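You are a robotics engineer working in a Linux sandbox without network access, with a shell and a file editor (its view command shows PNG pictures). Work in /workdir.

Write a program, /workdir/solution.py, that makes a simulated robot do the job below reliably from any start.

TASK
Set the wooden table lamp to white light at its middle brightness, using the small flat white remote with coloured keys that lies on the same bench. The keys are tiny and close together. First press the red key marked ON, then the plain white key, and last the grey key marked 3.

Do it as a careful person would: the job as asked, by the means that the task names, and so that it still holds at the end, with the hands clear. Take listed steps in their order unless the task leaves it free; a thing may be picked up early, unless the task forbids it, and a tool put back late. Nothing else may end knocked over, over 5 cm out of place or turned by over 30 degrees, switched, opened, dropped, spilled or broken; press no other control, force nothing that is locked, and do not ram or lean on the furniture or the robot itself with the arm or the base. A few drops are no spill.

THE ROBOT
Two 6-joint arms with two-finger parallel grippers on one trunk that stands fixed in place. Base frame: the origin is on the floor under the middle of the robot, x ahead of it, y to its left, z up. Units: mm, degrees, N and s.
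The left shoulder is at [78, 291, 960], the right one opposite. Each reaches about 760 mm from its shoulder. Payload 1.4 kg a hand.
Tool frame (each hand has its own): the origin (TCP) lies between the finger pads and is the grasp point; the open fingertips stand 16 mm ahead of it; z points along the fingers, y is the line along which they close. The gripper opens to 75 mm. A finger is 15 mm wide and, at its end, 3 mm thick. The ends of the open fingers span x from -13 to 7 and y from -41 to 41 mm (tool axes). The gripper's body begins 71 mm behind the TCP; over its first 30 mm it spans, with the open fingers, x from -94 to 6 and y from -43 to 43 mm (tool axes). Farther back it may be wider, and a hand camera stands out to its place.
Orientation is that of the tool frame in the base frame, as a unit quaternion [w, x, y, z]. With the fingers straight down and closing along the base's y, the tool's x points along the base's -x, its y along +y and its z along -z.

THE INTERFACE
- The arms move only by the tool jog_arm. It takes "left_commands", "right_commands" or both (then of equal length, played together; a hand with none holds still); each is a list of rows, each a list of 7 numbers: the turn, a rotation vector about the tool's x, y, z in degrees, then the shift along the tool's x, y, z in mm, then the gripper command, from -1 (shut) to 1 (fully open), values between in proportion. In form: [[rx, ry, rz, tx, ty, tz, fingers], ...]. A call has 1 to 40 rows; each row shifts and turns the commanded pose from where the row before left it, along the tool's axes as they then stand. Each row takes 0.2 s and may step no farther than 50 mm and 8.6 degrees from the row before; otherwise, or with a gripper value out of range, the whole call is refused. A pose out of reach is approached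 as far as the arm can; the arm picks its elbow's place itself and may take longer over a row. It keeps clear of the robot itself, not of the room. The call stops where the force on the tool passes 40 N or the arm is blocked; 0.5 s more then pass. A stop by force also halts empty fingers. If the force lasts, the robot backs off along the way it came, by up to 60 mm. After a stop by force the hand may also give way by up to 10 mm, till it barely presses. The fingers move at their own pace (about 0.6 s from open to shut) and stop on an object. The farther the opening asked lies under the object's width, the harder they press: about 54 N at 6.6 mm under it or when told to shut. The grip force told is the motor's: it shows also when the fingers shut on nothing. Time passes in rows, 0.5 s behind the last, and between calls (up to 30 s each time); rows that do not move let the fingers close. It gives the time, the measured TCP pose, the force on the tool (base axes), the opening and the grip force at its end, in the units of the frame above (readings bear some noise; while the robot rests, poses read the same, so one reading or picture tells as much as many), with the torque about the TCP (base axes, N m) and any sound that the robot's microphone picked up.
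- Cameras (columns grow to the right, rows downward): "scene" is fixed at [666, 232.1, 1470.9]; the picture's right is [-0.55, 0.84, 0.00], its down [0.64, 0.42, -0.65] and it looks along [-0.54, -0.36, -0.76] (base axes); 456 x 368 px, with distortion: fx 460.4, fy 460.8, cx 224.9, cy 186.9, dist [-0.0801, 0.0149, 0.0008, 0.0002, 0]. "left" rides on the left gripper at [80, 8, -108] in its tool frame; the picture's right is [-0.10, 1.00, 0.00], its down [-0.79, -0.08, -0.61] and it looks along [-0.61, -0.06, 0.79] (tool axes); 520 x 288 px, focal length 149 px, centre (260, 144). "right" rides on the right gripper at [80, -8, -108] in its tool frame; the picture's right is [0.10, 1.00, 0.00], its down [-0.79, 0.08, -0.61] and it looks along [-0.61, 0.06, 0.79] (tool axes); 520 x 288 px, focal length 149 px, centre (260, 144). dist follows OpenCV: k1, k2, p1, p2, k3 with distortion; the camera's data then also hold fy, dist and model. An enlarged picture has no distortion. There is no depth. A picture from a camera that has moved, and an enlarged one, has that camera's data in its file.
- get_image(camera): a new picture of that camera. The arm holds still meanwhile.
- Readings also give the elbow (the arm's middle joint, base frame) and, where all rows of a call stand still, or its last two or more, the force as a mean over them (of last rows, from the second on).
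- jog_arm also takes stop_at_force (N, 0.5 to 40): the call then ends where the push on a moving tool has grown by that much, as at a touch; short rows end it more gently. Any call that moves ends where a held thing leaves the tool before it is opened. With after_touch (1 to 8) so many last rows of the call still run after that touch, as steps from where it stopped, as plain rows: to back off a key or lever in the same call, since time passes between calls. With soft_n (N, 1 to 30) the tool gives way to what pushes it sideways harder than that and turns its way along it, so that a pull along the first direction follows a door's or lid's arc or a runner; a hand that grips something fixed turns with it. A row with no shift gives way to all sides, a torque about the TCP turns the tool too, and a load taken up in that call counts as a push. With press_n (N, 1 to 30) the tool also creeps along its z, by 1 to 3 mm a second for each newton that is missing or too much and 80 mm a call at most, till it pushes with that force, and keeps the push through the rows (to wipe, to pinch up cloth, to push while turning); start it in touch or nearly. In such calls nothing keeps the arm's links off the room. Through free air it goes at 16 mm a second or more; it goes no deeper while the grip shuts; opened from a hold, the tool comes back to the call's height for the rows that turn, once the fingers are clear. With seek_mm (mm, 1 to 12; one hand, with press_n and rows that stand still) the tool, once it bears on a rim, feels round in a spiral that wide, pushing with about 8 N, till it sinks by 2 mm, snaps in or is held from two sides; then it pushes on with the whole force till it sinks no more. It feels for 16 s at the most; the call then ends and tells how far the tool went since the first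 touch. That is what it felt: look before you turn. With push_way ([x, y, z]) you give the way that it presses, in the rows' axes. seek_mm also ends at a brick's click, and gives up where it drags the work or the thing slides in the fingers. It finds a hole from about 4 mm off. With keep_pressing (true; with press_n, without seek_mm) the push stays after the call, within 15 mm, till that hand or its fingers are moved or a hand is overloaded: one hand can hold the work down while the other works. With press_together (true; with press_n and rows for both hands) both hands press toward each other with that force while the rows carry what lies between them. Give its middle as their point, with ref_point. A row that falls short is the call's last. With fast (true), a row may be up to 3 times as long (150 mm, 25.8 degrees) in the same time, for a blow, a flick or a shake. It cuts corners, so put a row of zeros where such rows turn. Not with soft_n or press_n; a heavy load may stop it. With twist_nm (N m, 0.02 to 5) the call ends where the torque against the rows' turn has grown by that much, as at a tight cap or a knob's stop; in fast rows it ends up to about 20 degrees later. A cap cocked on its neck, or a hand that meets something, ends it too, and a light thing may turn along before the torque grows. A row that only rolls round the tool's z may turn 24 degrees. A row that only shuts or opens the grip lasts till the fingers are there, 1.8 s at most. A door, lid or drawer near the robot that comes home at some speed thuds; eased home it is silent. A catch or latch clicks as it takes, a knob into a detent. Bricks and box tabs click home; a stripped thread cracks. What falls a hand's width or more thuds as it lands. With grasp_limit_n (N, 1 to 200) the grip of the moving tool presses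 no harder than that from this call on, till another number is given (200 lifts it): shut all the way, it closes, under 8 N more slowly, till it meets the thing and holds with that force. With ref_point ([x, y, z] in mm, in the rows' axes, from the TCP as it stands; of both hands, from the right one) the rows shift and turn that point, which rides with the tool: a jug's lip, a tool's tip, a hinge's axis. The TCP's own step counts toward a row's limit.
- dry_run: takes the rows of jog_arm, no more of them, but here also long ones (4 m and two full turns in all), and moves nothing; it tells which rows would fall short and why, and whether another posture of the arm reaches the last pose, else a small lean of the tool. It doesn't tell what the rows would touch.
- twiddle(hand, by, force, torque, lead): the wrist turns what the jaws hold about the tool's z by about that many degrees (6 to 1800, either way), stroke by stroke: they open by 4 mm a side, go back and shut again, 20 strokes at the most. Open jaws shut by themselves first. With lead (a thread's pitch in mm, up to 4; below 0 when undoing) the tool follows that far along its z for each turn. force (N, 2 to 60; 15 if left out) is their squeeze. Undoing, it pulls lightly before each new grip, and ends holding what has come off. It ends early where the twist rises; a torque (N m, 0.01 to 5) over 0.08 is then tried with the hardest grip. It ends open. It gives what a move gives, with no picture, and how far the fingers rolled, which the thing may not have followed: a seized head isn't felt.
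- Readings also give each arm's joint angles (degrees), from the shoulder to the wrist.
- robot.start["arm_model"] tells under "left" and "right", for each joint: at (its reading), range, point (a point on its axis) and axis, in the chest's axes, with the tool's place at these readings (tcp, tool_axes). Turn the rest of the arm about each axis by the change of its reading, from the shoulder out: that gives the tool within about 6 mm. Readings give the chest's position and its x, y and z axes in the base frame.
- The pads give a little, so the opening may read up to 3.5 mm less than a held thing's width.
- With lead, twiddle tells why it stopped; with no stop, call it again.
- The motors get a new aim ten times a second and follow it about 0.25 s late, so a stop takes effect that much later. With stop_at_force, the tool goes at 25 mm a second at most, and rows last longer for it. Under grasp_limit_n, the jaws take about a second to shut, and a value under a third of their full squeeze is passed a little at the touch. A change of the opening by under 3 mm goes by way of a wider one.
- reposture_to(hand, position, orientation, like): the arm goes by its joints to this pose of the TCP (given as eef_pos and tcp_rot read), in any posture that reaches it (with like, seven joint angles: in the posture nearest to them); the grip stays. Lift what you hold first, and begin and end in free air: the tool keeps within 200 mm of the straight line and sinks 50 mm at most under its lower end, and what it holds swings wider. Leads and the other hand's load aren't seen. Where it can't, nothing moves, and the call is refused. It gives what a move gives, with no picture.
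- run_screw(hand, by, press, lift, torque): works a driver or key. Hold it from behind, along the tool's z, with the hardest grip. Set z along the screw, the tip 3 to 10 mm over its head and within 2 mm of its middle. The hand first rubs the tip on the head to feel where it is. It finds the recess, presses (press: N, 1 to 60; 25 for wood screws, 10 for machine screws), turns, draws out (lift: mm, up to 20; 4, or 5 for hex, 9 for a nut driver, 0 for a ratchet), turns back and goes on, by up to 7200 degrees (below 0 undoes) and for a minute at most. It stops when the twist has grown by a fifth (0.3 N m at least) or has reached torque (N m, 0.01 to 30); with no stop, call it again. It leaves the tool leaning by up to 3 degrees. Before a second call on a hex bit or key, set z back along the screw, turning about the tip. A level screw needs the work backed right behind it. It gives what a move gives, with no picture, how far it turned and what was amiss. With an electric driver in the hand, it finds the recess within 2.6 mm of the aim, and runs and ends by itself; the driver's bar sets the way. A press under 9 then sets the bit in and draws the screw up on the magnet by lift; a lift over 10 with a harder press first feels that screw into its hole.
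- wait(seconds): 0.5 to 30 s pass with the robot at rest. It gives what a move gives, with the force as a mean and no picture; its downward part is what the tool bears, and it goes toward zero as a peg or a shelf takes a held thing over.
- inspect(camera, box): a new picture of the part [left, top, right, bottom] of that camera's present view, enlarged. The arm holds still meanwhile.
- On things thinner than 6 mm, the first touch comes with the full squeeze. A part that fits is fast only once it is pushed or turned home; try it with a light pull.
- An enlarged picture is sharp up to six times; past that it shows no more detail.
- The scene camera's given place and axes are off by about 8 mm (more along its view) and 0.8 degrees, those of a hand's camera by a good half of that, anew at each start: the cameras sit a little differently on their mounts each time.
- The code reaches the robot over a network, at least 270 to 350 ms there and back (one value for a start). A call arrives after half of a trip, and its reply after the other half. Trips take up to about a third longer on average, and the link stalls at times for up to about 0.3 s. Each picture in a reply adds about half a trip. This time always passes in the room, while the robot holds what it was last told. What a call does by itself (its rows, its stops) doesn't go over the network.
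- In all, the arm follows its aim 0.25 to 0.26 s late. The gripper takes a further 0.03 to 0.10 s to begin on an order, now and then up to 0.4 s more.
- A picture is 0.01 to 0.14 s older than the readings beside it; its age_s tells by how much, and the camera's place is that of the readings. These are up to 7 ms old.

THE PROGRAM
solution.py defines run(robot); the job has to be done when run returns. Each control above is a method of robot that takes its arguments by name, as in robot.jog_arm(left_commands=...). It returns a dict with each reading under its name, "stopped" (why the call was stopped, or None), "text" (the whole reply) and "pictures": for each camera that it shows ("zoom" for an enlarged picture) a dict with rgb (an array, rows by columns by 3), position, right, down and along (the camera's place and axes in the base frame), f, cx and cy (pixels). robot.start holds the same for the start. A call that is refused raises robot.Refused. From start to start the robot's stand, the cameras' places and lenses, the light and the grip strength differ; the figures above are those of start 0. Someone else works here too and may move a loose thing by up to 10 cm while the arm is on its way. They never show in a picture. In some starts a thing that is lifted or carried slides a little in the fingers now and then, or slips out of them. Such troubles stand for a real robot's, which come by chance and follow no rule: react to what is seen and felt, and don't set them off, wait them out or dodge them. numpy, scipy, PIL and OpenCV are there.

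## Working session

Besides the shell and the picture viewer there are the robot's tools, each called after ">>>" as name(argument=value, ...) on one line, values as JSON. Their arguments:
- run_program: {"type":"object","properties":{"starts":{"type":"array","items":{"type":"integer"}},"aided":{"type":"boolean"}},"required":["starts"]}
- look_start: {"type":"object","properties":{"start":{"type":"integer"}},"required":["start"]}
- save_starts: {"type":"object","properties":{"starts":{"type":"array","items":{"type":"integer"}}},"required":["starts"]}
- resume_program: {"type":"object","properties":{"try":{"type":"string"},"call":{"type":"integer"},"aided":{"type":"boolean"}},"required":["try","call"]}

Start 0 reads:
t: 0.0
left_eef_pos: [295.3, 154.5, 1026.4]
left_tcp_rot: [0.002, 0.001, 1.0, -0.004]
left_force: [0.1, 0.2, -1.0]
left_wrist_torque: [0.0, -0.01, 0.01]
left_width: 75.0
left_grasp_force: 0.0
left_joint angles: [27.4, 10.0, 0.0, 83.1, 86.6, 89.7, 27.2]
left_elbow: [117.8, 270.2, 1219.8]
right_eef_pos: [307.6, -130.2, 990.3]
right_tcp_rot: [0.003, -0.003, 1.0, -0.002]
right_force: [-0.7, 0.3, -0.7]
right_wrist_torque: [-0.01, 0.02, 0.03]
right_width: 75.0
right_grasp_force: 0.0
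right_joint angles: [30.4, 14.2, 0.0, 86.1, 79.4, 90.3, 30.1]
right_elbow: [133.0, -257.0, 1215.9]
chest position: [0.0, -0.1, 959.9]
chest axes: [[1.0, 0.0004, 0.0], [-0.0004, 1.0, 0.0], [0.0, 0.0, 1.0]]
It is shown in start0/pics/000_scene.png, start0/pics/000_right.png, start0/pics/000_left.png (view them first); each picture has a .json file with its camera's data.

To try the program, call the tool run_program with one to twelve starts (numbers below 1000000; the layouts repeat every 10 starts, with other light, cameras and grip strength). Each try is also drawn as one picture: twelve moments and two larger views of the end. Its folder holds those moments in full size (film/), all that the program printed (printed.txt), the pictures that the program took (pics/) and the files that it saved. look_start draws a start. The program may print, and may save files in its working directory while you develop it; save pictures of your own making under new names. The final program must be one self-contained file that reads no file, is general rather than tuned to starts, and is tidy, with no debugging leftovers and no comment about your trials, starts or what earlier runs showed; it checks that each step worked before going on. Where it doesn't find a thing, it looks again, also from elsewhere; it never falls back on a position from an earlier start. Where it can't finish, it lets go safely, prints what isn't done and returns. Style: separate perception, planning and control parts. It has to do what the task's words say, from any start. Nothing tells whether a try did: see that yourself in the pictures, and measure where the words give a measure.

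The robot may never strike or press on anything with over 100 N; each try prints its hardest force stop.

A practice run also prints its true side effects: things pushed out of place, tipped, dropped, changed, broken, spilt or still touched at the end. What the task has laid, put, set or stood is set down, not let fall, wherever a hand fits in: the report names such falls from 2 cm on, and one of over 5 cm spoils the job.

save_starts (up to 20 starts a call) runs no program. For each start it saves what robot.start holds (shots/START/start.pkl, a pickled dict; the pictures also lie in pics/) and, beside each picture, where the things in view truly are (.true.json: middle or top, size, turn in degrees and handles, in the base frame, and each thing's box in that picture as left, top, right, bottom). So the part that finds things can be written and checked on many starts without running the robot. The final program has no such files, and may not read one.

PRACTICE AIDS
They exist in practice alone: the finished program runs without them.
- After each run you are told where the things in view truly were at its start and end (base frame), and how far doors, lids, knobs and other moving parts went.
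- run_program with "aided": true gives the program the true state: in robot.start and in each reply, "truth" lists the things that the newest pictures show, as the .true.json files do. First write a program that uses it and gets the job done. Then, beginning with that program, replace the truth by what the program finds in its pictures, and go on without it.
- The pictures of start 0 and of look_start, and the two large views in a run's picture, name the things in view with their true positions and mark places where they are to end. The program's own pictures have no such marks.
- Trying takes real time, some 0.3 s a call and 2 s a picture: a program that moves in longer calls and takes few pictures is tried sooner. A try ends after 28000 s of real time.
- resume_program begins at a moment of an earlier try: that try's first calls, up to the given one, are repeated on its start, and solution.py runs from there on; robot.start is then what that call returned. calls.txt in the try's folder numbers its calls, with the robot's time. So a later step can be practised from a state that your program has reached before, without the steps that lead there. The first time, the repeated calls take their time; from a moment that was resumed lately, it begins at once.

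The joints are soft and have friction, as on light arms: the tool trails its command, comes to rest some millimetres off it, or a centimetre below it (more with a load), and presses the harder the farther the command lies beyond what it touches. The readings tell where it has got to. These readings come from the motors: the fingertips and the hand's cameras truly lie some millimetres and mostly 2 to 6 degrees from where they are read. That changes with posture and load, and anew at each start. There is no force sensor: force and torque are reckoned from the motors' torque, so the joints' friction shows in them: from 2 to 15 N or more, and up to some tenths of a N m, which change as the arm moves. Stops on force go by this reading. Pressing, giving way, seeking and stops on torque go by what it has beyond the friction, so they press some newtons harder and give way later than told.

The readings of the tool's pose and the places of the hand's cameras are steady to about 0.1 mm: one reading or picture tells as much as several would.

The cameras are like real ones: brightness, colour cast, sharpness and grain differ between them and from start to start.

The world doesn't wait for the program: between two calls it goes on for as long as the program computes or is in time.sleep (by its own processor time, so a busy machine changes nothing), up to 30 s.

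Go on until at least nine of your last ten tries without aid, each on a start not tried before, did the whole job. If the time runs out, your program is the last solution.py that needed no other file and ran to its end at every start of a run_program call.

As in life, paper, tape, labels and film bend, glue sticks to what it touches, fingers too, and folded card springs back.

```bash
cd /workdir; ls -laR . | head -50; cat start0/pics/*.json; nproc; free -g
```

```text
.:
total 16
drwxr-xr-x  4 agent agent 4096 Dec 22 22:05 .
drwxr-xr-x 22 root  root  4096 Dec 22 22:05 ..
drwxr-xr-x  2 agent agent 4096 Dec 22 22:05 pics
drwxr-xr-x  3 agent agent 4096 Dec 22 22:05 start0

./pics:
total 8
drwxr-xr-x 2 agent agent 4096 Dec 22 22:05 .
drwxr-xr-x 4 agent agent 4096 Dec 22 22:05 ..

./start0:
total 12
drwxr-xr-x 3 agent agent 4096 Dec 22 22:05 .
drwxr-xr-x 4 agent agent 4096 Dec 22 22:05 ..
drwxr-xr-x 2 agent agent 4096 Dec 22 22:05 pics

./start0/pics:
total 776
drwxr-xr-x 2 agent agent   4096 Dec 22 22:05 .
drwxr-xr-x 3 agent agent   4096 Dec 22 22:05 ..
-rw-r--r-- 1 agent agent    198 Jan  1  1970 000_left.json
-rw-r--r-- 1 agent agent 249994 Jan  1  1970 000_left.png
-rw-r--r-- 1 agent agent    197 Jan  1  1970 000_right.json
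-rw-r--r-- 1 agent agent 246056 Jan  1  1970 000_right.png
-rw-r--r-- 1 agent agent    273 Jan  1  1970 000_scene.json
-rw-r--r-- 1 agent agent 270278 Jan  1  1970 000_scene.png
{"position": [214.7, 163.4, 1134.2], "right": [0.1018, 0.9948, -0.0076], "down": [0.7855, -0.0757, 0.6143], "along": [0.6105, -0.0684, -0.7891], "f": 148.7, "cx": 260.0, "cy": 144.0, "age_s": 0.043}{"position": [227.0, -137.8, 1097.5], "right": [-0.1011, 0.9949, -0.0036], "down": [0.784, 0.0819, 0.6153], "along": [0.6124, 0.0594, -0.7883], "f": 148.7, "cx": 260.0, "cy": 144.0, "age_s": 0.029}{"position": [666.0, 232.1, 1470.9], "right": [-0.548, 0.8365, 0.0], "down": [0.6358, 0.4165, -0.6498], "along": [-0.5435, -0.3561, -0.7601], "f": 460.4, "cx": 224.9, "cy": 186.9, "fy": 460.8, "dist": [-0.0801, 0.0149, 0.0008, 0.0002, 0], "model": "radial", "age_s": 0.038}2
               total        used        free      shared  buff/cache   available
Mem:               3           0           3           0           0           3
Swap:              0           0           0
```

View /workdir/start0/pics/000_scene.png

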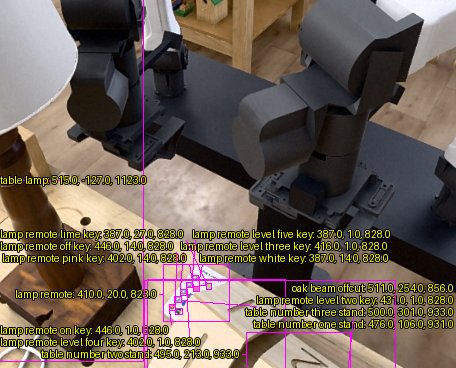

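View /workdir/start0/pics/000_right.png

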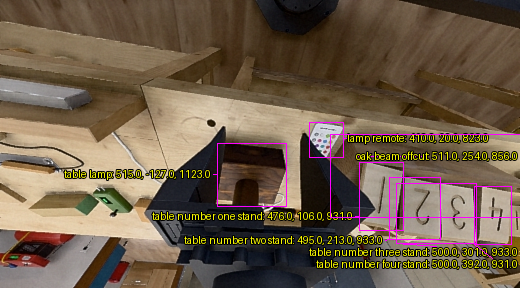

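View /workdir/start0/pics/000_left.png

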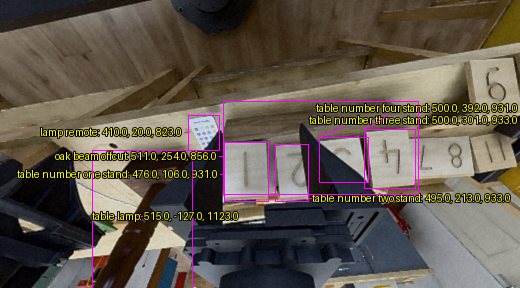

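>>> save_starts(starts=[0,1,2,3,4,5,6,7,8,9,10,11,12,13,14,15,16,17,18,19])

```text
shots/0: start.pkl, pics/000_scene.true.json, pics/000_right.true.json, pics/000_left.true.json
shots/1: start.pkl, pics/000_scene.true.json, pics/000_right.true.json, pics/000_left.true.json
shots/2: start.pkl, pics/000_scene.true.json, pics/000_right.true.json, pics/000_left.true.json
shots/3: start.pkl, pics/000_scene.true.json, pics/000_right.true.json, pics/000_left.true.json
shots/4: start.pkl, pics/000_scene.true.json, pics/000_right.true.json, pics/000_left.true.json
shots/5: start.pkl, pics/000_scene.true.json, pics/000_right.true.json, pics/000_left.true.json
shots/6: start.pkl, pics/000_scene.true.json, pics/000_right.true.json, pics/000_left.true.json
shots/7: start.pkl, pics/000_scene.true.json, pics/000_right.true.json, pics/000_left.true.json
shots/8: start.pkl, pics/000_scene.true.json, pics/000_right.true.json, pics/000_left.true.json
shots/9: start.pkl, pics/000_scene.true.json, pics/000_right.true.json, pics/000_left.true.json
shots/10: start.pkl, pics/000_scene.true.json, pics/000_right.true.json, pics/000_left.true.json
shots/11: start.pkl, pics/000_scene.true.json, pics/000_right.true.json, pics/000_left.true.json
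shots/12: start.pkl, pics/000_scene.true.json, pics/000_right.true.json, pics/000_left.true.json
shots/13: start.pkl, pics/000_scene.true.json, pics/000_right.true.json, pics/000_left.true.json
shots/14: start.pkl, pics/000_scene.true.json, pics/000_right.true.json, pics/000_left.true.json
shots/15: start.pkl, pics/000_scene.true.json, pics/000_right.true.json, pics/000_left.true.json
shots/16: start.pkl, pics/000_scene.true.json, pics/000_right.true.json, pics/000_left.true.json
shots/17: start.pkl, pics/000_scene.true.json, pics/000_right.true.json, pics/000_left.true.json
shots/18: start.pkl, pics/000_scene.true.json, pics/000_right.true.json, pics/000_left.true.json
shots/19: start.pkl, pics/000_scene.true.json, pics/000_right.true.json, pics/000_left.true.json
```

```bash
cd /workdir; ls shots/0/pics; cat shots/0/pics/000_scene.true.json; echo; cat shots/0/pics/000_right.true.json; python3 -c "
import pickle
d=pickle.load(open('shots/0/start.pkl','rb'))
for k,v in d.items():
    if k=='pictures':
        for c,p in v.items(): print(c,{a:(b if a!='rgb' else b.shape) for a,b in p.items()})
    else: print(k,repr(v))
"; python3 --version; python3 -c "import cv2,scipy,numpy;print(cv2.__version__,scipy.__version__,numpy.__version__)"; pip list 2>/dev/null
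```

```text
000_left.json
000_left.png
000_left.true.json
000_right.json
000_right.png
000_right.true.json
000_scene.json
000_scene.png
000_scene.true.json
{"time_s": 0.0, "things": [{"name": "lamp remote on key", "centre": [446.0, 1.0, 828.0], "handles": [[446.0, 1.0, 829.0]], "moves": "slides", "axis": [0.0, 0.0, -1.0], "now": -0.0, "shut_open": [0.0, 1.0], "box": [169, 304, 175, 310]}, {"name": "lamp remote white key", "centre": [387.0, 14.0, 828.0], "handles": [[387.0, 14.0, 829.0]], "moves": "slides", "axis": [0.0, 0.0, -1.0], "now": -0.0, "shut_open": [0.0, 1.0], "box": [199, 279, 205, 285]}, {"name": "lamp remote level three key", "centre": [416.0, 1.0, 828.0], "handles": [[416.0, 1.0, 829.0]], "moves": "slides", "axis": [0.0, 0.0, -1.0], "now": -0.0, "shut_open": [0.0, 1.0], "box": [180, 289, 187, 295]}, {"name": "table number one stand", "centre": [476.0, 106.0, 931.0], "size": [84.0, 166.0, 77.0], "yaw": 81.0, "tilt": 0, "foot_top_z": [893.0, 970.0], "box": [147, 279, 285, 380]}, {"name": "table lamp", "centre": [515.0, -127.0, 1123.0], "size": [196.0, 196.0, 606.0], "yaw": 91.0, "tilt": 0, "foot_top_z": [820.0, 1426.0], "box": [-8, -6, 143, 361]}, {"name": "lamp remote level five key", "centre": [387.0, 1.0, 828.0], "handles": [[387.0, 1.0, 829.0]], "moves": "slides", "axis": [0.0, 0.0, -1.0], "now": -0.0, "shut_open": [0.0, 1.0], "box": [192, 275, 198, 280]}, {"name": "table number two stand", "centre": [495.0, 213.0, 933.0], "size": [87.0, 153.0, 80.0], "yaw": 85.0, "tilt": 0, "foot_top_z": [893.0, 973.0], "box": [246, 332, 350, 381]}, {"name": "lamp remote level four key", "centre": [402.0, 1.0, 828.0], "handles": [[402.0, 1.0, 829.0]], "moves": "slides", "axis": [0.0, 0.0, -1.0], "now": -0.0, "shut_open": [0.0, 1.0], "box": [186, 282, 192, 287]}, {"name":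 "lamp remote pink key", "centre": [402.0, 14.0, 828.0], "handles": [[402.0, 14.0, 829.0]], "moves": "slides", "axis": [0.0, 0.0, -1.0], "now": -0.0, "shut_open": [0.0, 1.0], "box": [193, 286, 199, 291]}, {"name": "lamp remote lime key", "centre": [387.0, 27.0, 828.0], "handles": [[387.0, 27.0, 829.0]], "moves": "slides", "axis": [0.0, 0.0, -1.0], "now": -0.0, "shut_open": [0.0, 1.0], "box": [206, 283, 211, 289]}, {"name": "lamp remote level two key", "centre": [431.0, 1.0, 828.0], "handles": [[431.0, 1.0, 829.0]], "moves": "slides", "axis": [0.0, 0.0, -1.0], "now": -0.0, "shut_open": [0.0, 1.0], "box": [174, 296, 181, 302]}, {"name": "lamp remote", "centre": [410.0, 20.0, 823.0], "size": [60.0, 100.0, 7.0], "yaw": -90.0, "tilt": 0, "foot_top_z": [820.0, 827.0], "box": [163, 264, 229, 321]}, {"name": "lamp remote off key", "centre": [446.0, 14.0, 828.0], "handles": [[446.0, 14.0, 829.0]], "moves": "slides", "axis": [0.0, 0.0, -1.0], "now": -0.0, "shut_open": [0.0, 1.0], "box": [175, 308, 182, 314]}, {"name": "table number three stand", "centre": [500.0, 301.0, 933.0], "size": [84.0, 155.0, 80.0], "yaw": 87.0, "tilt": 0, "foot_top_z": [893.0, 973.0], "box": [347, 374, 359, 380]}, {"name": "oak beam offcut", "centre": [511.0, 254.0, 856.0], "size": [402.0, 266.0, 73.0], "yaw": 90.0, "tilt": 0, "foot_top_z": [820.0, 893.0], "box": [144, 280, 395, 380]}, {"name": "table number four stand", "centre": [500.0, 392.0, 931.0], "size": [81.0, 165.0, 75.0], "yaw": 85.0, "tilt": 0, "foot_top_z": [893.0, 968.0]}]}
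{"time_s": 0.0, "things": [{"name": "lamp remote on key", "centre": [446.0, 1.0, 828.0], "handles": [[446.0, 1.0, 829.0]], "moves": "slides", "axis": [0.0, 0.0, -1.0], "now": -0.0, "shut_open": [0.0, 1.0]}, {"name": "lamp remote white key", "centre": [387.0, 14.0, 828.0], "handles": [[387.0, 14.0, 829.0]], "moves": "slides", "axis": [0.0, 0.0, -1.0], "now": -0.0, "shut_open": [0.0, 1.0]}, {"name": "lamp remote level three key", "centre": [416.0, 1.0, 828.0], "handles": [[416.0, 1.0, 829.0]], "moves": "slides", "axis": [0.0, 0.0, -1.0], "now": -0.0, "shut_open": [0.0, 1.0]}, {"name": "table number one stand", "centre": [476.0, 106.0, 931.0], "size": [84.0, 166.0, 77.0], "yaw": 81.0, "tilt": 0, "foot_top_z": [893.0, 970.0], "box": [359, 162, 403, 230]}, {"name": "table lamp", "centre": [515.0, -127.0, 1123.0], "size": [196.0, 196.0, 606.0], "yaw": 91.0, "tilt": 0, "foot_top_z": [820.0, 1426.0], "box": [217, 143, 286, 206]}, {"name": "lamp remote level five key", "centre": [387.0, 1.0, 828.0], "handles": [[387.0, 1.0, 829.0]], "moves": "slides", "axis": [0.0, 0.0, -1.0], "now": -0.0, "shut_open": [0.0, 1.0]}, {"name": "table number two stand", "centre": [495.0, 213.0, 933.0], "size": [87.0, 153.0, 80.0], "yaw": 85.0, "tilt": 0, "foot_top_z": [893.0, 973.0], "box": [389, 177, 440, 239]}, {"name": "lamp remote level four key", "centre": [402.0, 1.0, 828.0], "handles": [[402.0, 1.0, 829.0]], "moves": "slides", "axis": [0.0, 0.0, -1.0], "now": -0.0, "shut_open": [0.0, 1.0]}, {"name": "lamp remote pink key", "centre": [402.0, 14.0, 828.0], "handles": [[402.0, 14.0, 829.0]], "moves": "slides", "axis": [0.0, 0.0, -1.0], "now": -0.0, "shut_open": [0.0, 1.0]}, {"name": "lamp remote lime key", "centre": [387.0, 27.0, 828.0], "handles": [[387.0, 27.0, 829.0]], "moves": "slides", "axis":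 [0.0, 0.0, -1.0], "now": -0.0, "shut_open": [0.0, 1.0]}, {"name": "lamp remote level two key", "centre": [431.0, 1.0, 828.0], "handles": [[431.0, 1.0, 829.0]], "moves": "slides", "axis": [0.0, 0.0, -1.0], "now": -0.0, "shut_open": [0.0, 1.0]}, {"name": "lamp remote", "centre": [410.0, 20.0, 823.0], "size": [60.0, 100.0, 7.0], "yaw": -90.0, "tilt": 0, "foot_top_z": [820.0, 827.0], "box": [309, 122, 343, 157]}, {"name": "lamp remote off key", "centre": [446.0, 14.0, 828.0], "handles": [[446.0, 14.0, 829.0]], "moves": "slides", "axis": [0.0, 0.0, -1.0], "now": -0.0, "shut_open": [0.0, 1.0]}, {"name": "table number three stand", "centre": [500.0, 301.0, 933.0], "size": [84.0, 155.0, 80.0], "yaw": 87.0, "tilt": 0, "foot_top_z": [893.0, 973.0], "box": [396, 183, 476, 243]}, {"name": "oak beam offcut", "centre": [511.0, 254.0, 856.0], "size": [402.0, 266.0, 73.0], "yaw": 90.0, "tilt": 0, "foot_top_z": [820.0, 893.0], "box": [330, 134, 520, 217]}, {"name": "table number four stand", "centre": [500.0, 392.0, 931.0], "size": [81.0, 165.0, 75.0], "yaw": 85.0, "tilt": 0, "foot_top_z": [893.0, 968.0], "box": [474, 186, 511, 244]}]}stopped None
text 't: 0.0\nleft_eef_pos: [295.3, 154.5, 1026.4]\nleft_tcp_rot: [0.002, 0.001, 1.0, -0.004]\nleft_force: [0.1, 0.2, -1.0]\nleft_wrist_torque: [0.0, -0.01, 0.01]\nleft_width: 75.0\nleft_grasp_force: 0.0\nleft_joint angles: [27.4, 10.0, 0.0, 83.1, 86.6, 89.7, 27.2]\nleft_elbow: [117.8, 270.2, 1219.8]\nright_eef_pos: [307.6, -130.2, 990.3]\nright_tcp_rot: [0.003, -0.003, 1.0, -0.002]\nright_force: [-0.7, 0.3, -0.7]\nright_wrist_torque: [-0.01, 0.02, 0.03]\nright_width: 75.0\nright_grasp_force: 0.0\nright_joint angles: [30.4, 14.2, 0.0, 86.1, 79.4, 90.3, 30.1]\nright_elbow: [133.0, -257.0, 1215.9]\nchest position: [0.0, -0.1, 959.9]\nchest axes: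 [[1.0, 0.0004, 0.0], [-0.0004, 1.0, 0.0], [0.0, 0.0, 1.0]]'
t 0.0
left_eef_pos [295.3, 154.5, 1026.4]
left_tcp_rot [0.002, 0.001, 1.0, -0.004]
left_force [0.1, 0.2, -1.0]
left_wrist_torque [0.0, -0.01, 0.01]
left_width 75.0
left_grasp_force 0.0
left_joint angles [27.4, 10.0, 0.0, 83.1, 86.6, 89.7, 27.2]
left_elbow [117.8, 270.2, 1219.8]
right_eef_pos [307.6, -130.2, 990.3]
right_tcp_rot [0.003, -0.003, 1.0, -0.002]
right_force [-0.7, 0.3, -0.7]
right_wrist_torque [-0.01, 0.02, 0.03]
right_width 75.0
right_grasp_force 0.0
right_joint angles [30.4, 14.2, 0.0, 86.1, 79.4, 90.3, 30.1]
right_elbow [133.0, -257.0, 1215.9]
chest position [0.0, -0.1, 959.9]
chest axes [[1.0, 0.0004, 0.0], [-0.0004, 1.0, 0.0], [0.0, 0.0, 1.0]]
scene {'position': array([ 666. ,  232.1, 1470.9]), 'right': array([-0.548 ,  0.8365,  0.    ]), 'down': array([ 0.6358,  0.4165, -0.6498]), 'along': array([-0.5435, -0.3561, -0.7601]), 'f': 460.4, 'cx': 224.9, 'cy': 186.9, 'fy': 460.8, 'dist': array([-0.0801,  0.0149,  0.0008,  0.0002,  0.    ]), 'model': 'radial', 'age_s': 0.038, 'rgb': (368, 456, 3)}
right {'position': array([ 227. , -137.8, 1097.5]), 'right': array([-0.1011,  0.9949, -0.0036]), 'down': array([0.784 , 0.0819, 0.6153]), 'along': array([ 0.6124,  0.0594, -0.7883]), 'f': 148.7, 'cx': 260.0, 'cy': 144.0, 'age_s': 0.029, 'rgb': (288, 520, 3)}
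left {'position': array([ 214.7,  163.4, 1134.2]), 'right': array([ 0.1018,  0.9948, -0.0076]), 'down': array([ 0.7855, -0.0757,  0.6143]), 'along': array([ 0.6105, -0.0684, -0.7891]), 'f': 148.7, 'cx': 260.0, 'cy': 144.0, 'age_s': 0.043, 'rgb': (288, 520, 3)}
arm_model {'left': {'at': [27.41, 9.96, 0.0, 83.13, 86.55, 89.67, 27.25], 'range': [[-148.0, 173.0], [-88.0, 118.0], [0.0, 0.0], [2.0, 175.0], [-88.0, 88.0], [2.0, 178.0], [-118.0, 118.0]], 'point': [[60.0, 300.0, -40.9], [77.7, 290.8, 0.0], [77.7, 290.8, 0.0], [118.3, 269.7, 260.0], [338.3, 155.6, 306.7], [373.8, 137.3, 233.0], [338.8, 155.2, 197.4]], 'axis': [[0.0, 0.0, -1.0], [0.4604, 0.8877, 0.0], [0.0, 0.0, 0.0], [0.4604, 0.8877, 0.0], [0.4604, 0.8877, 0.0], [0.8877, -0.4604, 0.0062], [-0.0028, 0.008, 1.0]], 'slides': [False, False, False, False, False, False, False], 'tcp': [295.2, 154.2, 66.3], 'tool_axes': [[-1.0, 0.0029, -0.0029], [0.0029, 1.0, -0.008], [0.0028, -0.008, -1.0]]}, 'right': {'at': [30.41, 14.25, 0.0, 86.13, 79.43, 90.32, 30.12], 'range': [[-148.0, 173.0], [-88.0, 118.0], [0.0, 0.0], [2.0, 175.0], [-88.0, 88.0], [2.0, 178.0], [-118.0, 118.0]], 'point': [[60.0, -300.0, -40.9], [77.2, -289.9, 0.0], [77.2, -289.9, 0.0], [133.3, -257.0, 255.9], [350.4, -129.5, 270.7], [384.7, -109.4, 196.9], [350.9, -129.5, 161.4]], 'axis': [[0.0, 0.0, 1.0], [-0.5061, 0.8625, 0.0], [0.0, 0.0, 0.0], [-0.5061, 0.8625, 0.0], [-0.5061, 0.8625, 0.0], [-0.8625, -0.5061, -0.0033], [0.0057, -0.0032, -1.0]], 'slides': [False, False, False, False, False, False, False], 'tcp': [307.6, -130.2, 30.2], 'tool_axes': [[-1.0, -0.005, -0.0057], [-0.0049, 1.0, -0.0033], [0.0057, -0.0032, -1.0]]}}
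Python 3.13.15
4.12.0 1.16.1 2.3.5
```

```bash
cd /workdir; mkdir -p mine; python3 -c "
import pickle,numpy as np,cv2
for cam,n in (('scene',4),('left',3),('right',3)):
    ims=[]
    for s in range(12):
        d=pickle.load(open(f'shots/{s}/start.pkl','rb'))
        im=np.array(d['pictures'][cam]['rgb'])[:,:,::-1].copy()
        cv2.putText(im,str(s),(5,20),0,0.7,(0,255,255),2)
        ims.append(im)
    print(set(i.shape for i in ims))
    cv2.imwrite(f'mine/all_{cam}.png',np.vstack([np.hstack(ims[i:i+n]) for i in range(0,12,n)]))
"
```

```text
{(368, 456, 3)}
{(288, 520, 3)}
{(288, 520, 3)}
```

View /workdir/mine/all_scene.png

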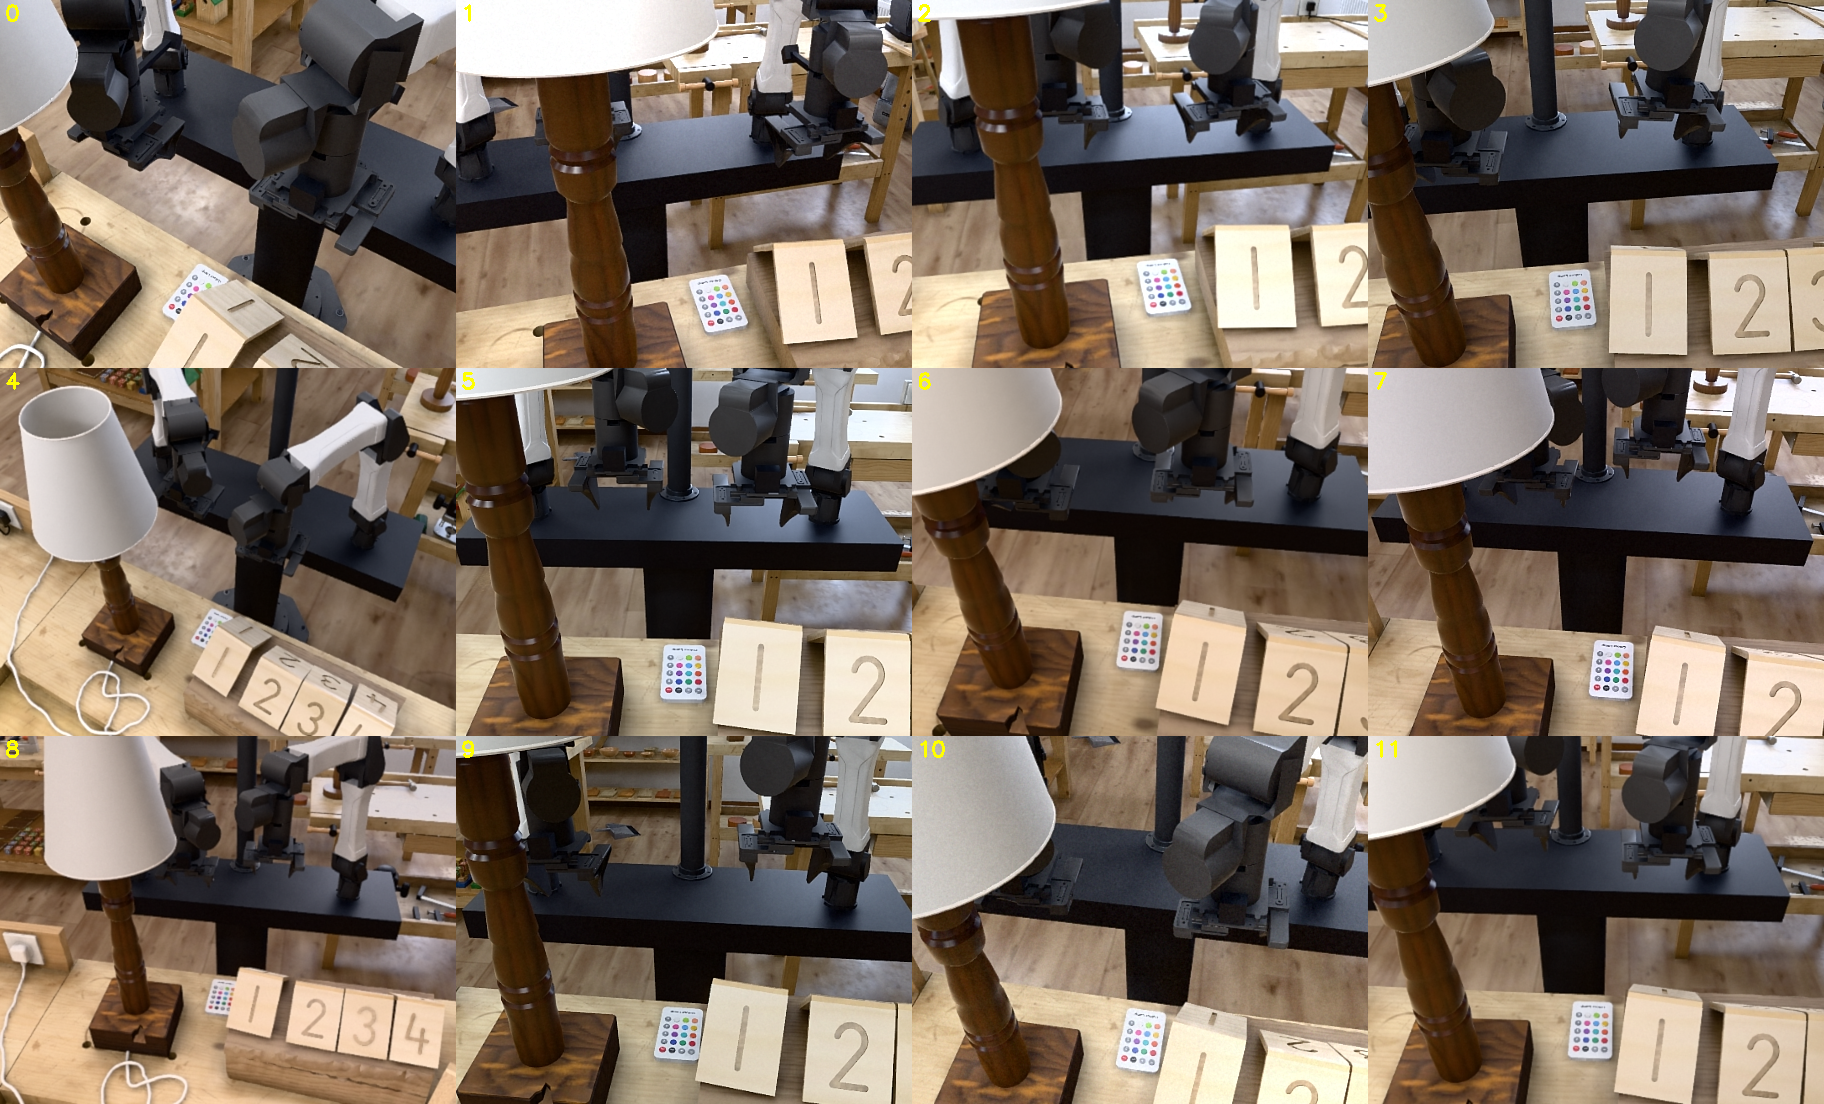

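View /workdir/mine/all_left.png

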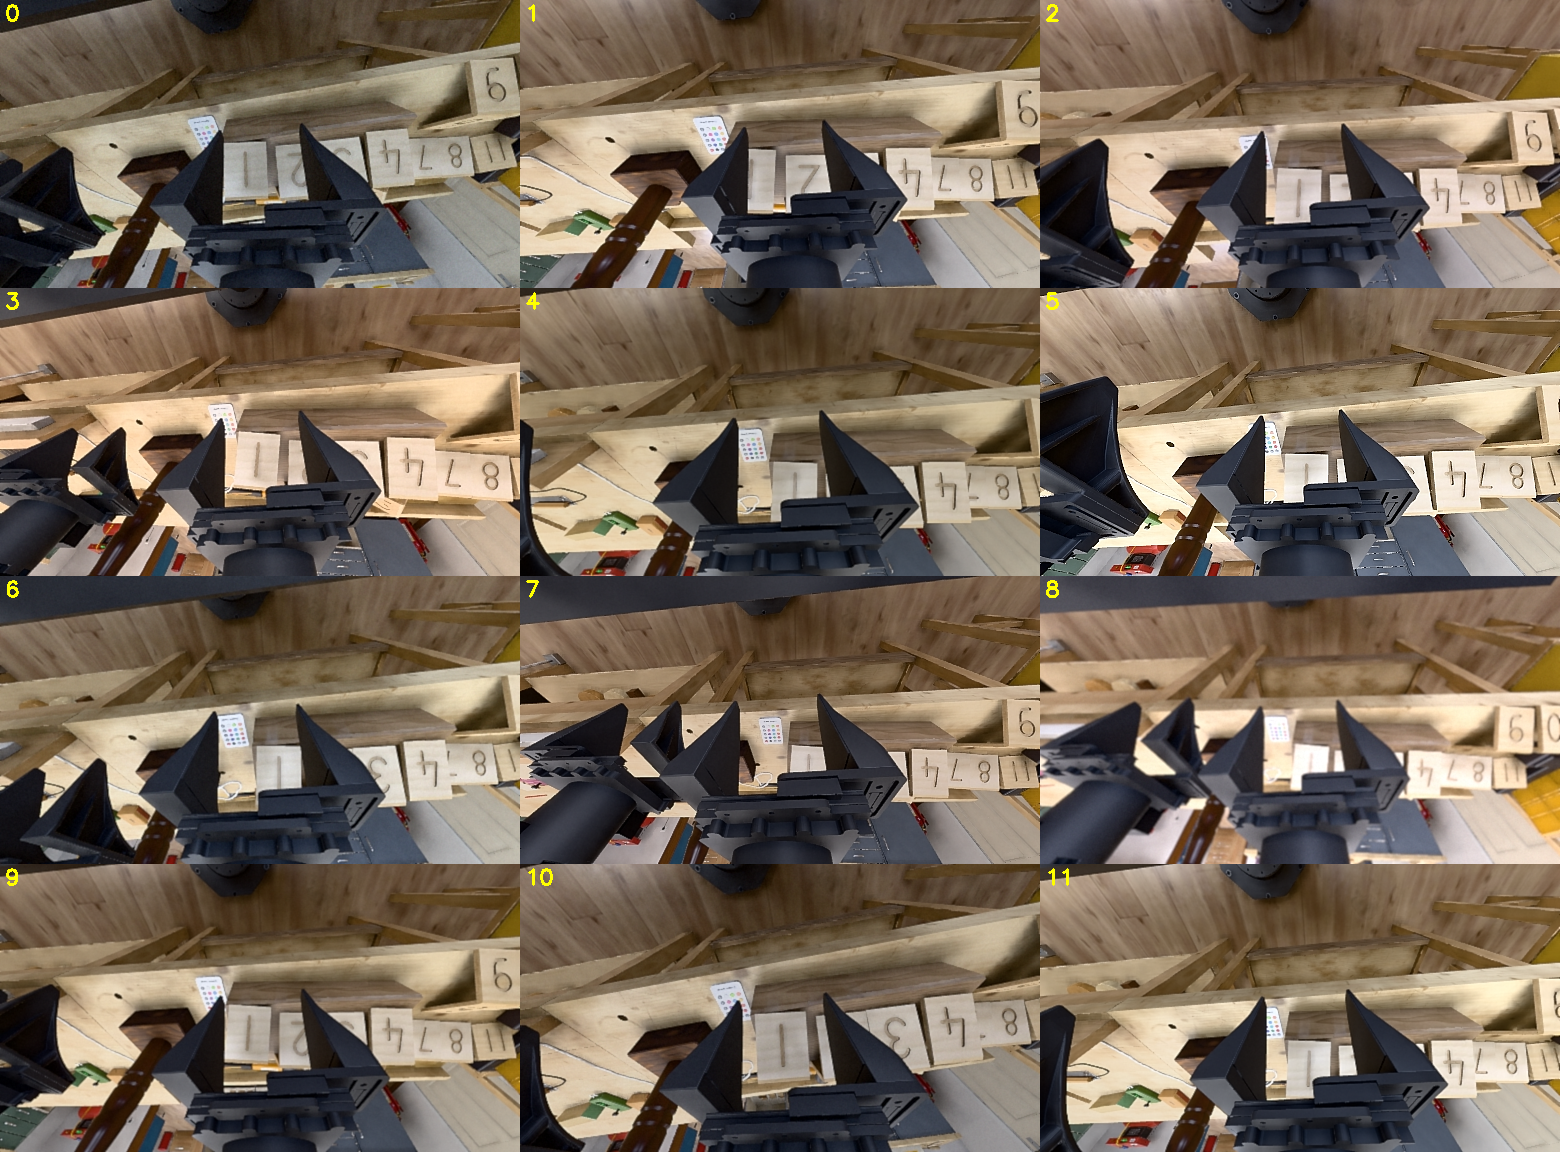

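View /workdir/mine/all_right.png

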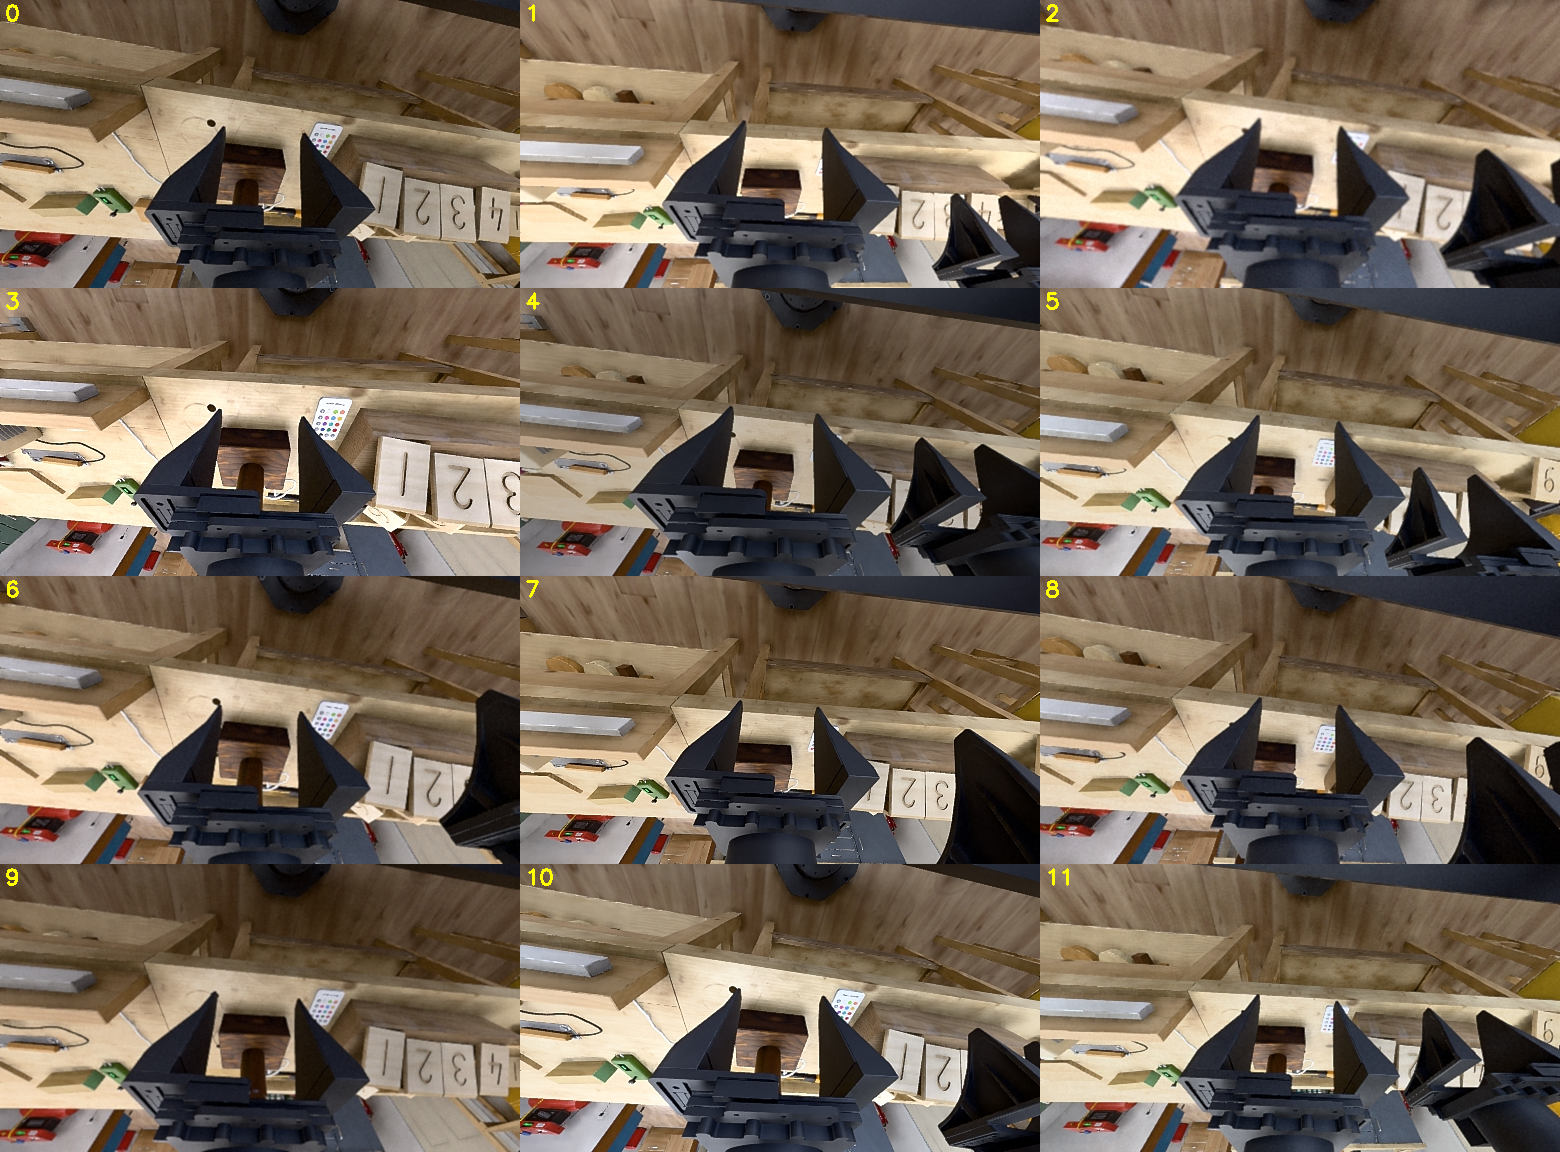

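```bash
cd /workdir; python3 -c "
import pickle,json,glob
for s in range(20):
    d=pickle.load(open(f'shots/{s}/start.pkl','rb'))
    T={}
    for f in glob.glob(f'shots/{s}/pics/*.true.json'):
        for t in json.load(open(f))['things']: T[t['name']]=t
    print('==',s,d['left_eef_pos'],d['right_eef_pos'],d['chest position'],d['pictures']['scene']['position'],d['pictures']['scene']['f'],d['pictures']['left']['f'],d['pictures']['right']['f'])
    for n,t in sorted(T.items()):
        if 'key' in n:
            if ' on ' in n or 'white' in n or 'three' in n: print('    ',n,t['centre'])
        elif s<10 or 'lamp' in n: print('  ',n,t['centre'],t.get('size'),t.get('yaw'),t.get('foot_top_z'))
"
```

```text
== 0 [295.3, 154.5, 1026.4] [307.6, -130.2, 990.3] [0.0, -0.1, 959.9] [ 666.   232.1 1470.9] 460.4 148.7 148.7
   lamp remote [410.0, 20.0, 823.0] [60.0, 100.0, 7.0] -90.0 [820.0, 827.0]
     lamp remote level three key [416.0, 1.0, 828.0]
     lamp remote on key [446.0, 1.0, 828.0]
     lamp remote white key [387.0, 14.0, 828.0]
   oak beam offcut [511.0, 254.0, 856.0] [402.0, 266.0, 73.0] 90.0 [820.0, 893.0]
   table lamp [515.0, -127.0, 1123.0] [196.0, 196.0, 606.0] 91.0 [820.0, 1426.0]
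   table number four stand [500.0, 392.0, 931.0] [81.0, 165.0, 75.0] 85.0 [893.0, 968.0]
   table number one stand [476.0, 106.0, 931.0] [84.0, 166.0, 77.0] 81.0 [893.0, 970.0]
   table number three stand [500.0, 301.0, 933.0] [84.0, 155.0, 80.0] 87.0 [893.0, 973.0]
   table number two stand [495.0, 213.0, 933.0] [87.0, 153.0, 80.0] 85.0 [893.0, 973.0]
== 1 [357.0, 227.2, 990.3] [258.7, -88.0, 989.9] [-0.1, -0.0, 960.0] [ 889.7  -77.6 1307.6] 460.4 148.7 148.7
   lamp remote [460.0, 70.0, 823.0] [60.0, 100.0, 7.0] -90.0 [820.0, 827.0]
     lamp remote level three key [466.0, 50.0, 828.0]
     lamp remote on key [496.0, 50.0, 828.0]
     lamp remote white key [437.0, 63.0, 828.0]
   oak beam offcut [561.0, 304.0, 856.0] [402.0, 266.0, 73.0] 90.0 [820.0, 893.0]
   table number one stand [526.0, 156.0, 931.0] [84.0, 166.0, 77.0] 81.0 [893.0, 970.0]
   table number three stand [550.0, 351.0, 933.0] [84.0, 155.0, 80.0] 87.0 [893.0, 973.0]
   table number two stand [545.0, 263.0, 933.0] [87.0, 153.0, 80.0] 85.0 [893.0, 973.0]
== 2 [312.9, 114.5, 990.7] [315.5, -110.0, 990.1] [-0.0, 0.0, 960.1] [ 906.8  -75.6 1300.8] 460.4 148.7 148.7
   lamp remote [460.0, 20.0, 823.0] [60.0, 100.0, 7.0] -90.0 [820.0, 827.0]
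     lamp remote level three key [466.0, 1.0, 828.0]
     lamp remote on key [496.0, 1.0, 828.0]
     lamp remote white key [437.0, 14.0, 828.0]
   table number one stand [526.0, 106.0, 931.0] [84.0, 166.0, 77.0] 81.0 [893.0, 970.0]
== 3 [298.5, 146.0, 1022.9] [316.8, -108.6, 990.7] [0.1, -0.0, 960.2] [ 838.3    4.6 1341.1] 460.4 148.7 148.7
   lamp remote [410.0, 20.0, 823.0] [60.0, 100.0, 7.0] -90.0 [820.0, 827.0]
     lamp remote level three key [416.0, 0.0, 828.0]
     lamp remote on key [446.0, 0.0, 828.0]
     lamp remote white key [387.0, 13.0, 828.0]
   table lamp [515.0, -128.0, 1123.0] [196.0, 196.0, 606.0] 91.0 [820.0, 1426.0]
   table number one stand [476.0, 106.0, 931.0] [84.0, 166.0, 77.0] 81.0 [893.0, 970.0]
   table number two stand [495.0, 213.0, 933.0] [87.0, 153.0, 80.0] 85.0 [893.0, 973.0]
== 4 [298.2, 146.3, 990.7] [266.0, -62.1, 1020.1] [0.1, 0.1, 960.1] [ 906.3  329.4 1759. ] 460.4 148.7 148.7
   lamp remote [460.0, 70.0, 823.0] [60.0, 100.0, 7.0] -90.0 [820.0, 827.0]
   oak beam offcut [561.0, 304.0, 856.0] [402.0, 266.0, 73.0] 90.0 [820.0, 893.0]
   table lamp [565.0, -77.0, 1123.0] [196.0, 196.0, 606.0] 91.0 [820.0, 1426.0]
   table number four stand [550.0, 442.0, 931.0] [81.0, 165.0, 75.0] 85.0 [893.0, 968.0]
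   table number one stand [526.0, 156.0, 931.0] [84.0, 166.0, 77.0] 81.0 [893.0, 970.0]
   table number three stand [550.0, 351.0, 933.0] [84.0, 155.0, 80.0] 87.0 [893.0, 973.0]
   table number two stand [545.0, 264.0, 933.0] [87.0, 153.0, 80.0] 85.0 [893.0, 973.0]
== 5 [312.1, 116.1, 990.7] [261.0, -80.7, 990.6] [0.1, -0.1, 960.1] [ 913.8   24.3 1300.4] 460.4 148.7 148.7
   lamp remote [460.0, 20.0, 823.0] [60.0, 100.0, 7.0] -90.0 [820.0, 827.0]
     lamp remote level three key [466.0, 0.0, 828.0]
     lamp remote on key [496.0, 0.0, 828.0]
     lamp remote white key [437.0, 13.0, 828.0]
   table number one stand [526.0, 106.0, 931.0] [84.0, 166.0, 77.0] 81.0 [893.0, 970.0]
== 6 [258.0, 86.1, 990.7] [306.5, -133.9, 990.6] [0.0, -0.2, 959.8] [ 792.6   50.4 1397.3] 460.4 148.7 148.7
   lamp remote [410.0, 20.0, 823.0] [60.0, 100.0, 7.0] -90.0 [820.0, 827.0]
     lamp remote level three key [416.0, 1.0, 828.0]
     lamp remote on key [446.0, 1.0, 828.0]
     lamp remote white key [387.0, 14.0, 828.0]
   table lamp [515.0, -127.0, 1123.0] [196.0, 196.0, 606.0] 91.0 [820.0, 1426.0]
   table number one stand [476.0, 106.0, 931.0] [84.0, 166.0, 77.0] 81.0 [893.0, 970.0]
== 7 [244.2, 119.5, 1033.2] [265.8, -65.0, 989.7] [0.0, 0.1, 960.0] [ 863.2   80.1 1374.3] 460.4 148.7 148.7
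   lamp remote [460.0, 70.0, 823.0] [60.0, 100.0, 7.0] -90.0 [820.0, 827.0]
     lamp remote level three key [466.0, 51.0, 828.0]
     lamp remote on key [496.0, 51.0, 828.0]
     lamp remote white key [437.0, 64.0, 828.0]
== 8 [248.2, 109.5, 1027.7] [258.4, -87.2, 990.5] [0.1, 0.1, 960.0] [1143.   154.6 1568.1] 460.4 148.7 148.7
   lamp plug [448.0, -450.0, 882.0] [36.0, 40.0, 43.0] 90.0 [862.0, 902.0]
   lamp remote [460.0, 20.0, 823.0] [60.0, 100.0, 7.0] -90.0 [820.0, 827.0]
   oak beam offcut [561.0, 254.0, 856.0] [402.0, 266.0, 73.0] 90.0 [820.0, 893.0]
   table lamp [565.0, -128.0, 1123.0] [196.0, 196.0, 606.0] 91.0 [820.0, 1426.0]
   table number four stand [550.0, 391.0, 931.0] [81.0, 165.0, 75.0] 85.0 [893.0, 968.0]
   table number one stand [526.0, 106.0, 931.0] [84.0, 166.0, 77.0] 81.0 [893.0, 970.0]
   table number three stand [550.0, 301.0, 933.0] [84.0, 155.0, 80.0] 87.0 [893.0, 973.0]
   table number two stand [545.0, 213.0, 933.0] [87.0, 153.0, 80.0] 85.0 [893.0, 973.0]
== 9 [298.1, 147.7, 1029.3] [295.3, -152.8, 989.7] [-0.1, -0.1, 959.9] [ 862.1   62.4 1295.3] 460.4 148.7 148.7
     lamp remote level three key [416.0, 1.0, 828.0]
     lamp remote on key [446.0, 1.0, 828.0]
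     lamp remote white key [387.0, 14.0, 828.0]
   table lamp [515.0, -127.0, 1123.0] [196.0, 196.0, 606.0] 91.0 [820.0, 1426.0]
   table number one stand [476.0, 106.0, 931.0] [84.0, 166.0, 77.0] 81.0 [893.0, 970.0]
   table number two stand [495.0, 213.0, 933.0] [87.0, 153.0, 80.0] 85.0 [893.0, 973.0]
== 10 [311.7, 122.6, 990.5] [301.2, -140.9, 990.2] [-0.0, 0.1, 960.0] [ 764.8   77.1 1424.6] 460.4 148.7 148.7
   lamp remote [410.0, 20.0, 823.0] [60.0, 100.0, 7.0] -90.0 [820.0, 827.0]
     lamp remote level three key [416.0, 1.0, 828.0]
     lamp remote on key [446.0, 1.0, 828.0]
     lamp remote white key [387.0, 14.0, 828.0]
   table lamp [515.0, -127.0, 1123.0] [196.0, 196.0, 606.0] 91.0 [820.0, 1426.0]
== 11 [288.5, 166.7, 990.0] [267.2, -57.4, 1018.8] [-0.2, 0.2, 960.0] [ 870.6   88.1 1365.2] 460.4 148.7 148.7
   lamp remote [460.0, 70.0, 823.0] [60.0, 100.0, 7.0] -90.0 [820.0, 827.0]
     lamp remote level three key [466.0, 50.0, 828.0]
     lamp remote on key [496.0, 50.0, 828.0]
     lamp remote white key [437.0, 63.0, 828.0]
== 12 [313.4, 113.2, 990.8] [315.0, -112.0, 990.2] [0.1, -0.1, 960.0] [ 890.4  -75.5 1328.3] 460.4 148.7 148.7
   lamp remote [460.0, 20.0, 823.0] [60.0, 100.0, 7.0] -90.0 [820.0, 827.0]
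     lamp remote level three key [466.0, 1.0, 828.0]
     lamp remote on key [496.0, 1.0, 828.0]
     lamp remote white key [437.0, 14.0, 828.0]
== 13 [295.8, 150.8, 990.6] [305.7, -132.5, 990.5] [-0.2, -0.0, 960.0] [ 647.7  206.3 1490.8] 460.4 148.7 148.7
   lamp remote [410.0, 20.0, 823.0] [60.0, 100.0, 7.0] -90.0 [820.0, 827.0]
     lamp remote level three key [416.0, 1.0, 828.0]
     lamp remote on key [446.0, 1.0, 828.0]
     lamp remote white key [387.0, 14.0, 828.0]
   table lamp [515.0, -127.0, 1123.0] [196.0, 196.0, 606.0] 91.0 [820.0, 1426.0]
== 14 [324.5, 223.5, 990.3] [314.2, -111.4, 990.7] [0.1, -0.3, 960.0] [ 894.4   92.7 1329.2] 460.4 148.7 148.7
     lamp remote level three key [466.0, 50.0, 828.0]
     lamp remote on key [496.0, 50.0, 828.0]
     lamp remote white key [437.0, 63.0, 828.0]
   table lamp [565.0, -78.0, 1123.0] [196.0, 196.0, 606.0] 91.0 [820.0, 1426.0]
== 15 [306.5, 131.7, 990.9] [316.1, -108.6, 990.2] [0.2, 0.0, 960.0] [ 891.2  103.5 1325.4] 460.4 148.7 148.7
   lamp remote [460.0, 20.0, 823.0] [60.0, 100.0, 7.0] -90.0 [820.0, 827.0]
     lamp remote level three key [466.0, 0.0, 828.0]
     lamp remote on key [496.0, 0.0, 828.0]
     lamp remote white key [437.0, 13.0, 828.0]
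   table lamp [565.0, -128.0, 1123.0] [196.0, 196.0, 606.0] 91.0 [820.0, 1426.0]
== 16 [316.2, 108.4, 990.9] [259.5, -85.0, 990.7] [0.0, -0.2, 960.0] [ 809.9  163.2 1350.3] 460.4 148.7 148.7
   lamp remote [410.0, 20.0, 823.0] [60.0, 100.0, 7.0] -90.0 [820.0, 827.0]
     lamp remote level three key [416.0, 0.0, 828.0]
     lamp remote on key [446.0, 0.0, 828.0]
     lamp remote white key [387.0, 13.0, 828.0]
== 17 [290.1, 164.1, 990.0] [258.3, -84.0, 1010.5] [0.1, 0.0, 960.2] [ 777.    82.2 1467.3] 460.4 148.7 148.7
   lamp remote [460.0, 70.0, 823.0] [60.0, 100.0, 7.0] -90.0 [820.0, 827.0]
     lamp remote level three key [466.0, 51.0, 828.0]
     lamp remote on key [496.0, 51.0, 828.0]
     lamp remote white key [437.0, 64.0, 828.0]
== 18 [289.7, 161.0, 1011.5] [299.7, -145.2, 1025.6] [-0.2, -0.0, 960.0] [ 788.9  -69.1 1452.3] 460.4 148.7 148.7
   lamp remote [460.0, 20.0, 823.0] [60.0, 100.0, 7.0] -90.0 [820.0, 827.0]
     lamp remote level three key [466.0, 0.0, 828.0]
     lamp remote on key [496.0, 0.0, 828.0]
     lamp remote white key [437.0, 13.0, 828.0]
   table lamp [565.0, -128.0, 1123.0] [196.0, 196.0, 606.0] 91.0 [820.0, 1426.0]
== 19 [304.0, 136.8, 990.2] [301.3, -141.2, 1012.3] [-0.1, -0.0, 960.0] [7.3490e+02 4.0000e-01 1.4617e+03] 460.4 148.7 148.7
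   lamp remote [410.0, 20.0, 823.0] [60.0, 100.0, 7.0] -90.0 [820.0, 827.0]
     lamp remote level three key [416.0, 0.0, 828.0]
     lamp remote on key [446.0, 0.0, 828.0]
     lamp remote white key [387.0, 13.0, 828.0]
   table lamp [515.0, -128.0, 1123.0] [196.0, 196.0, 606.0] 91.0 [820.0, 1426.0]
```

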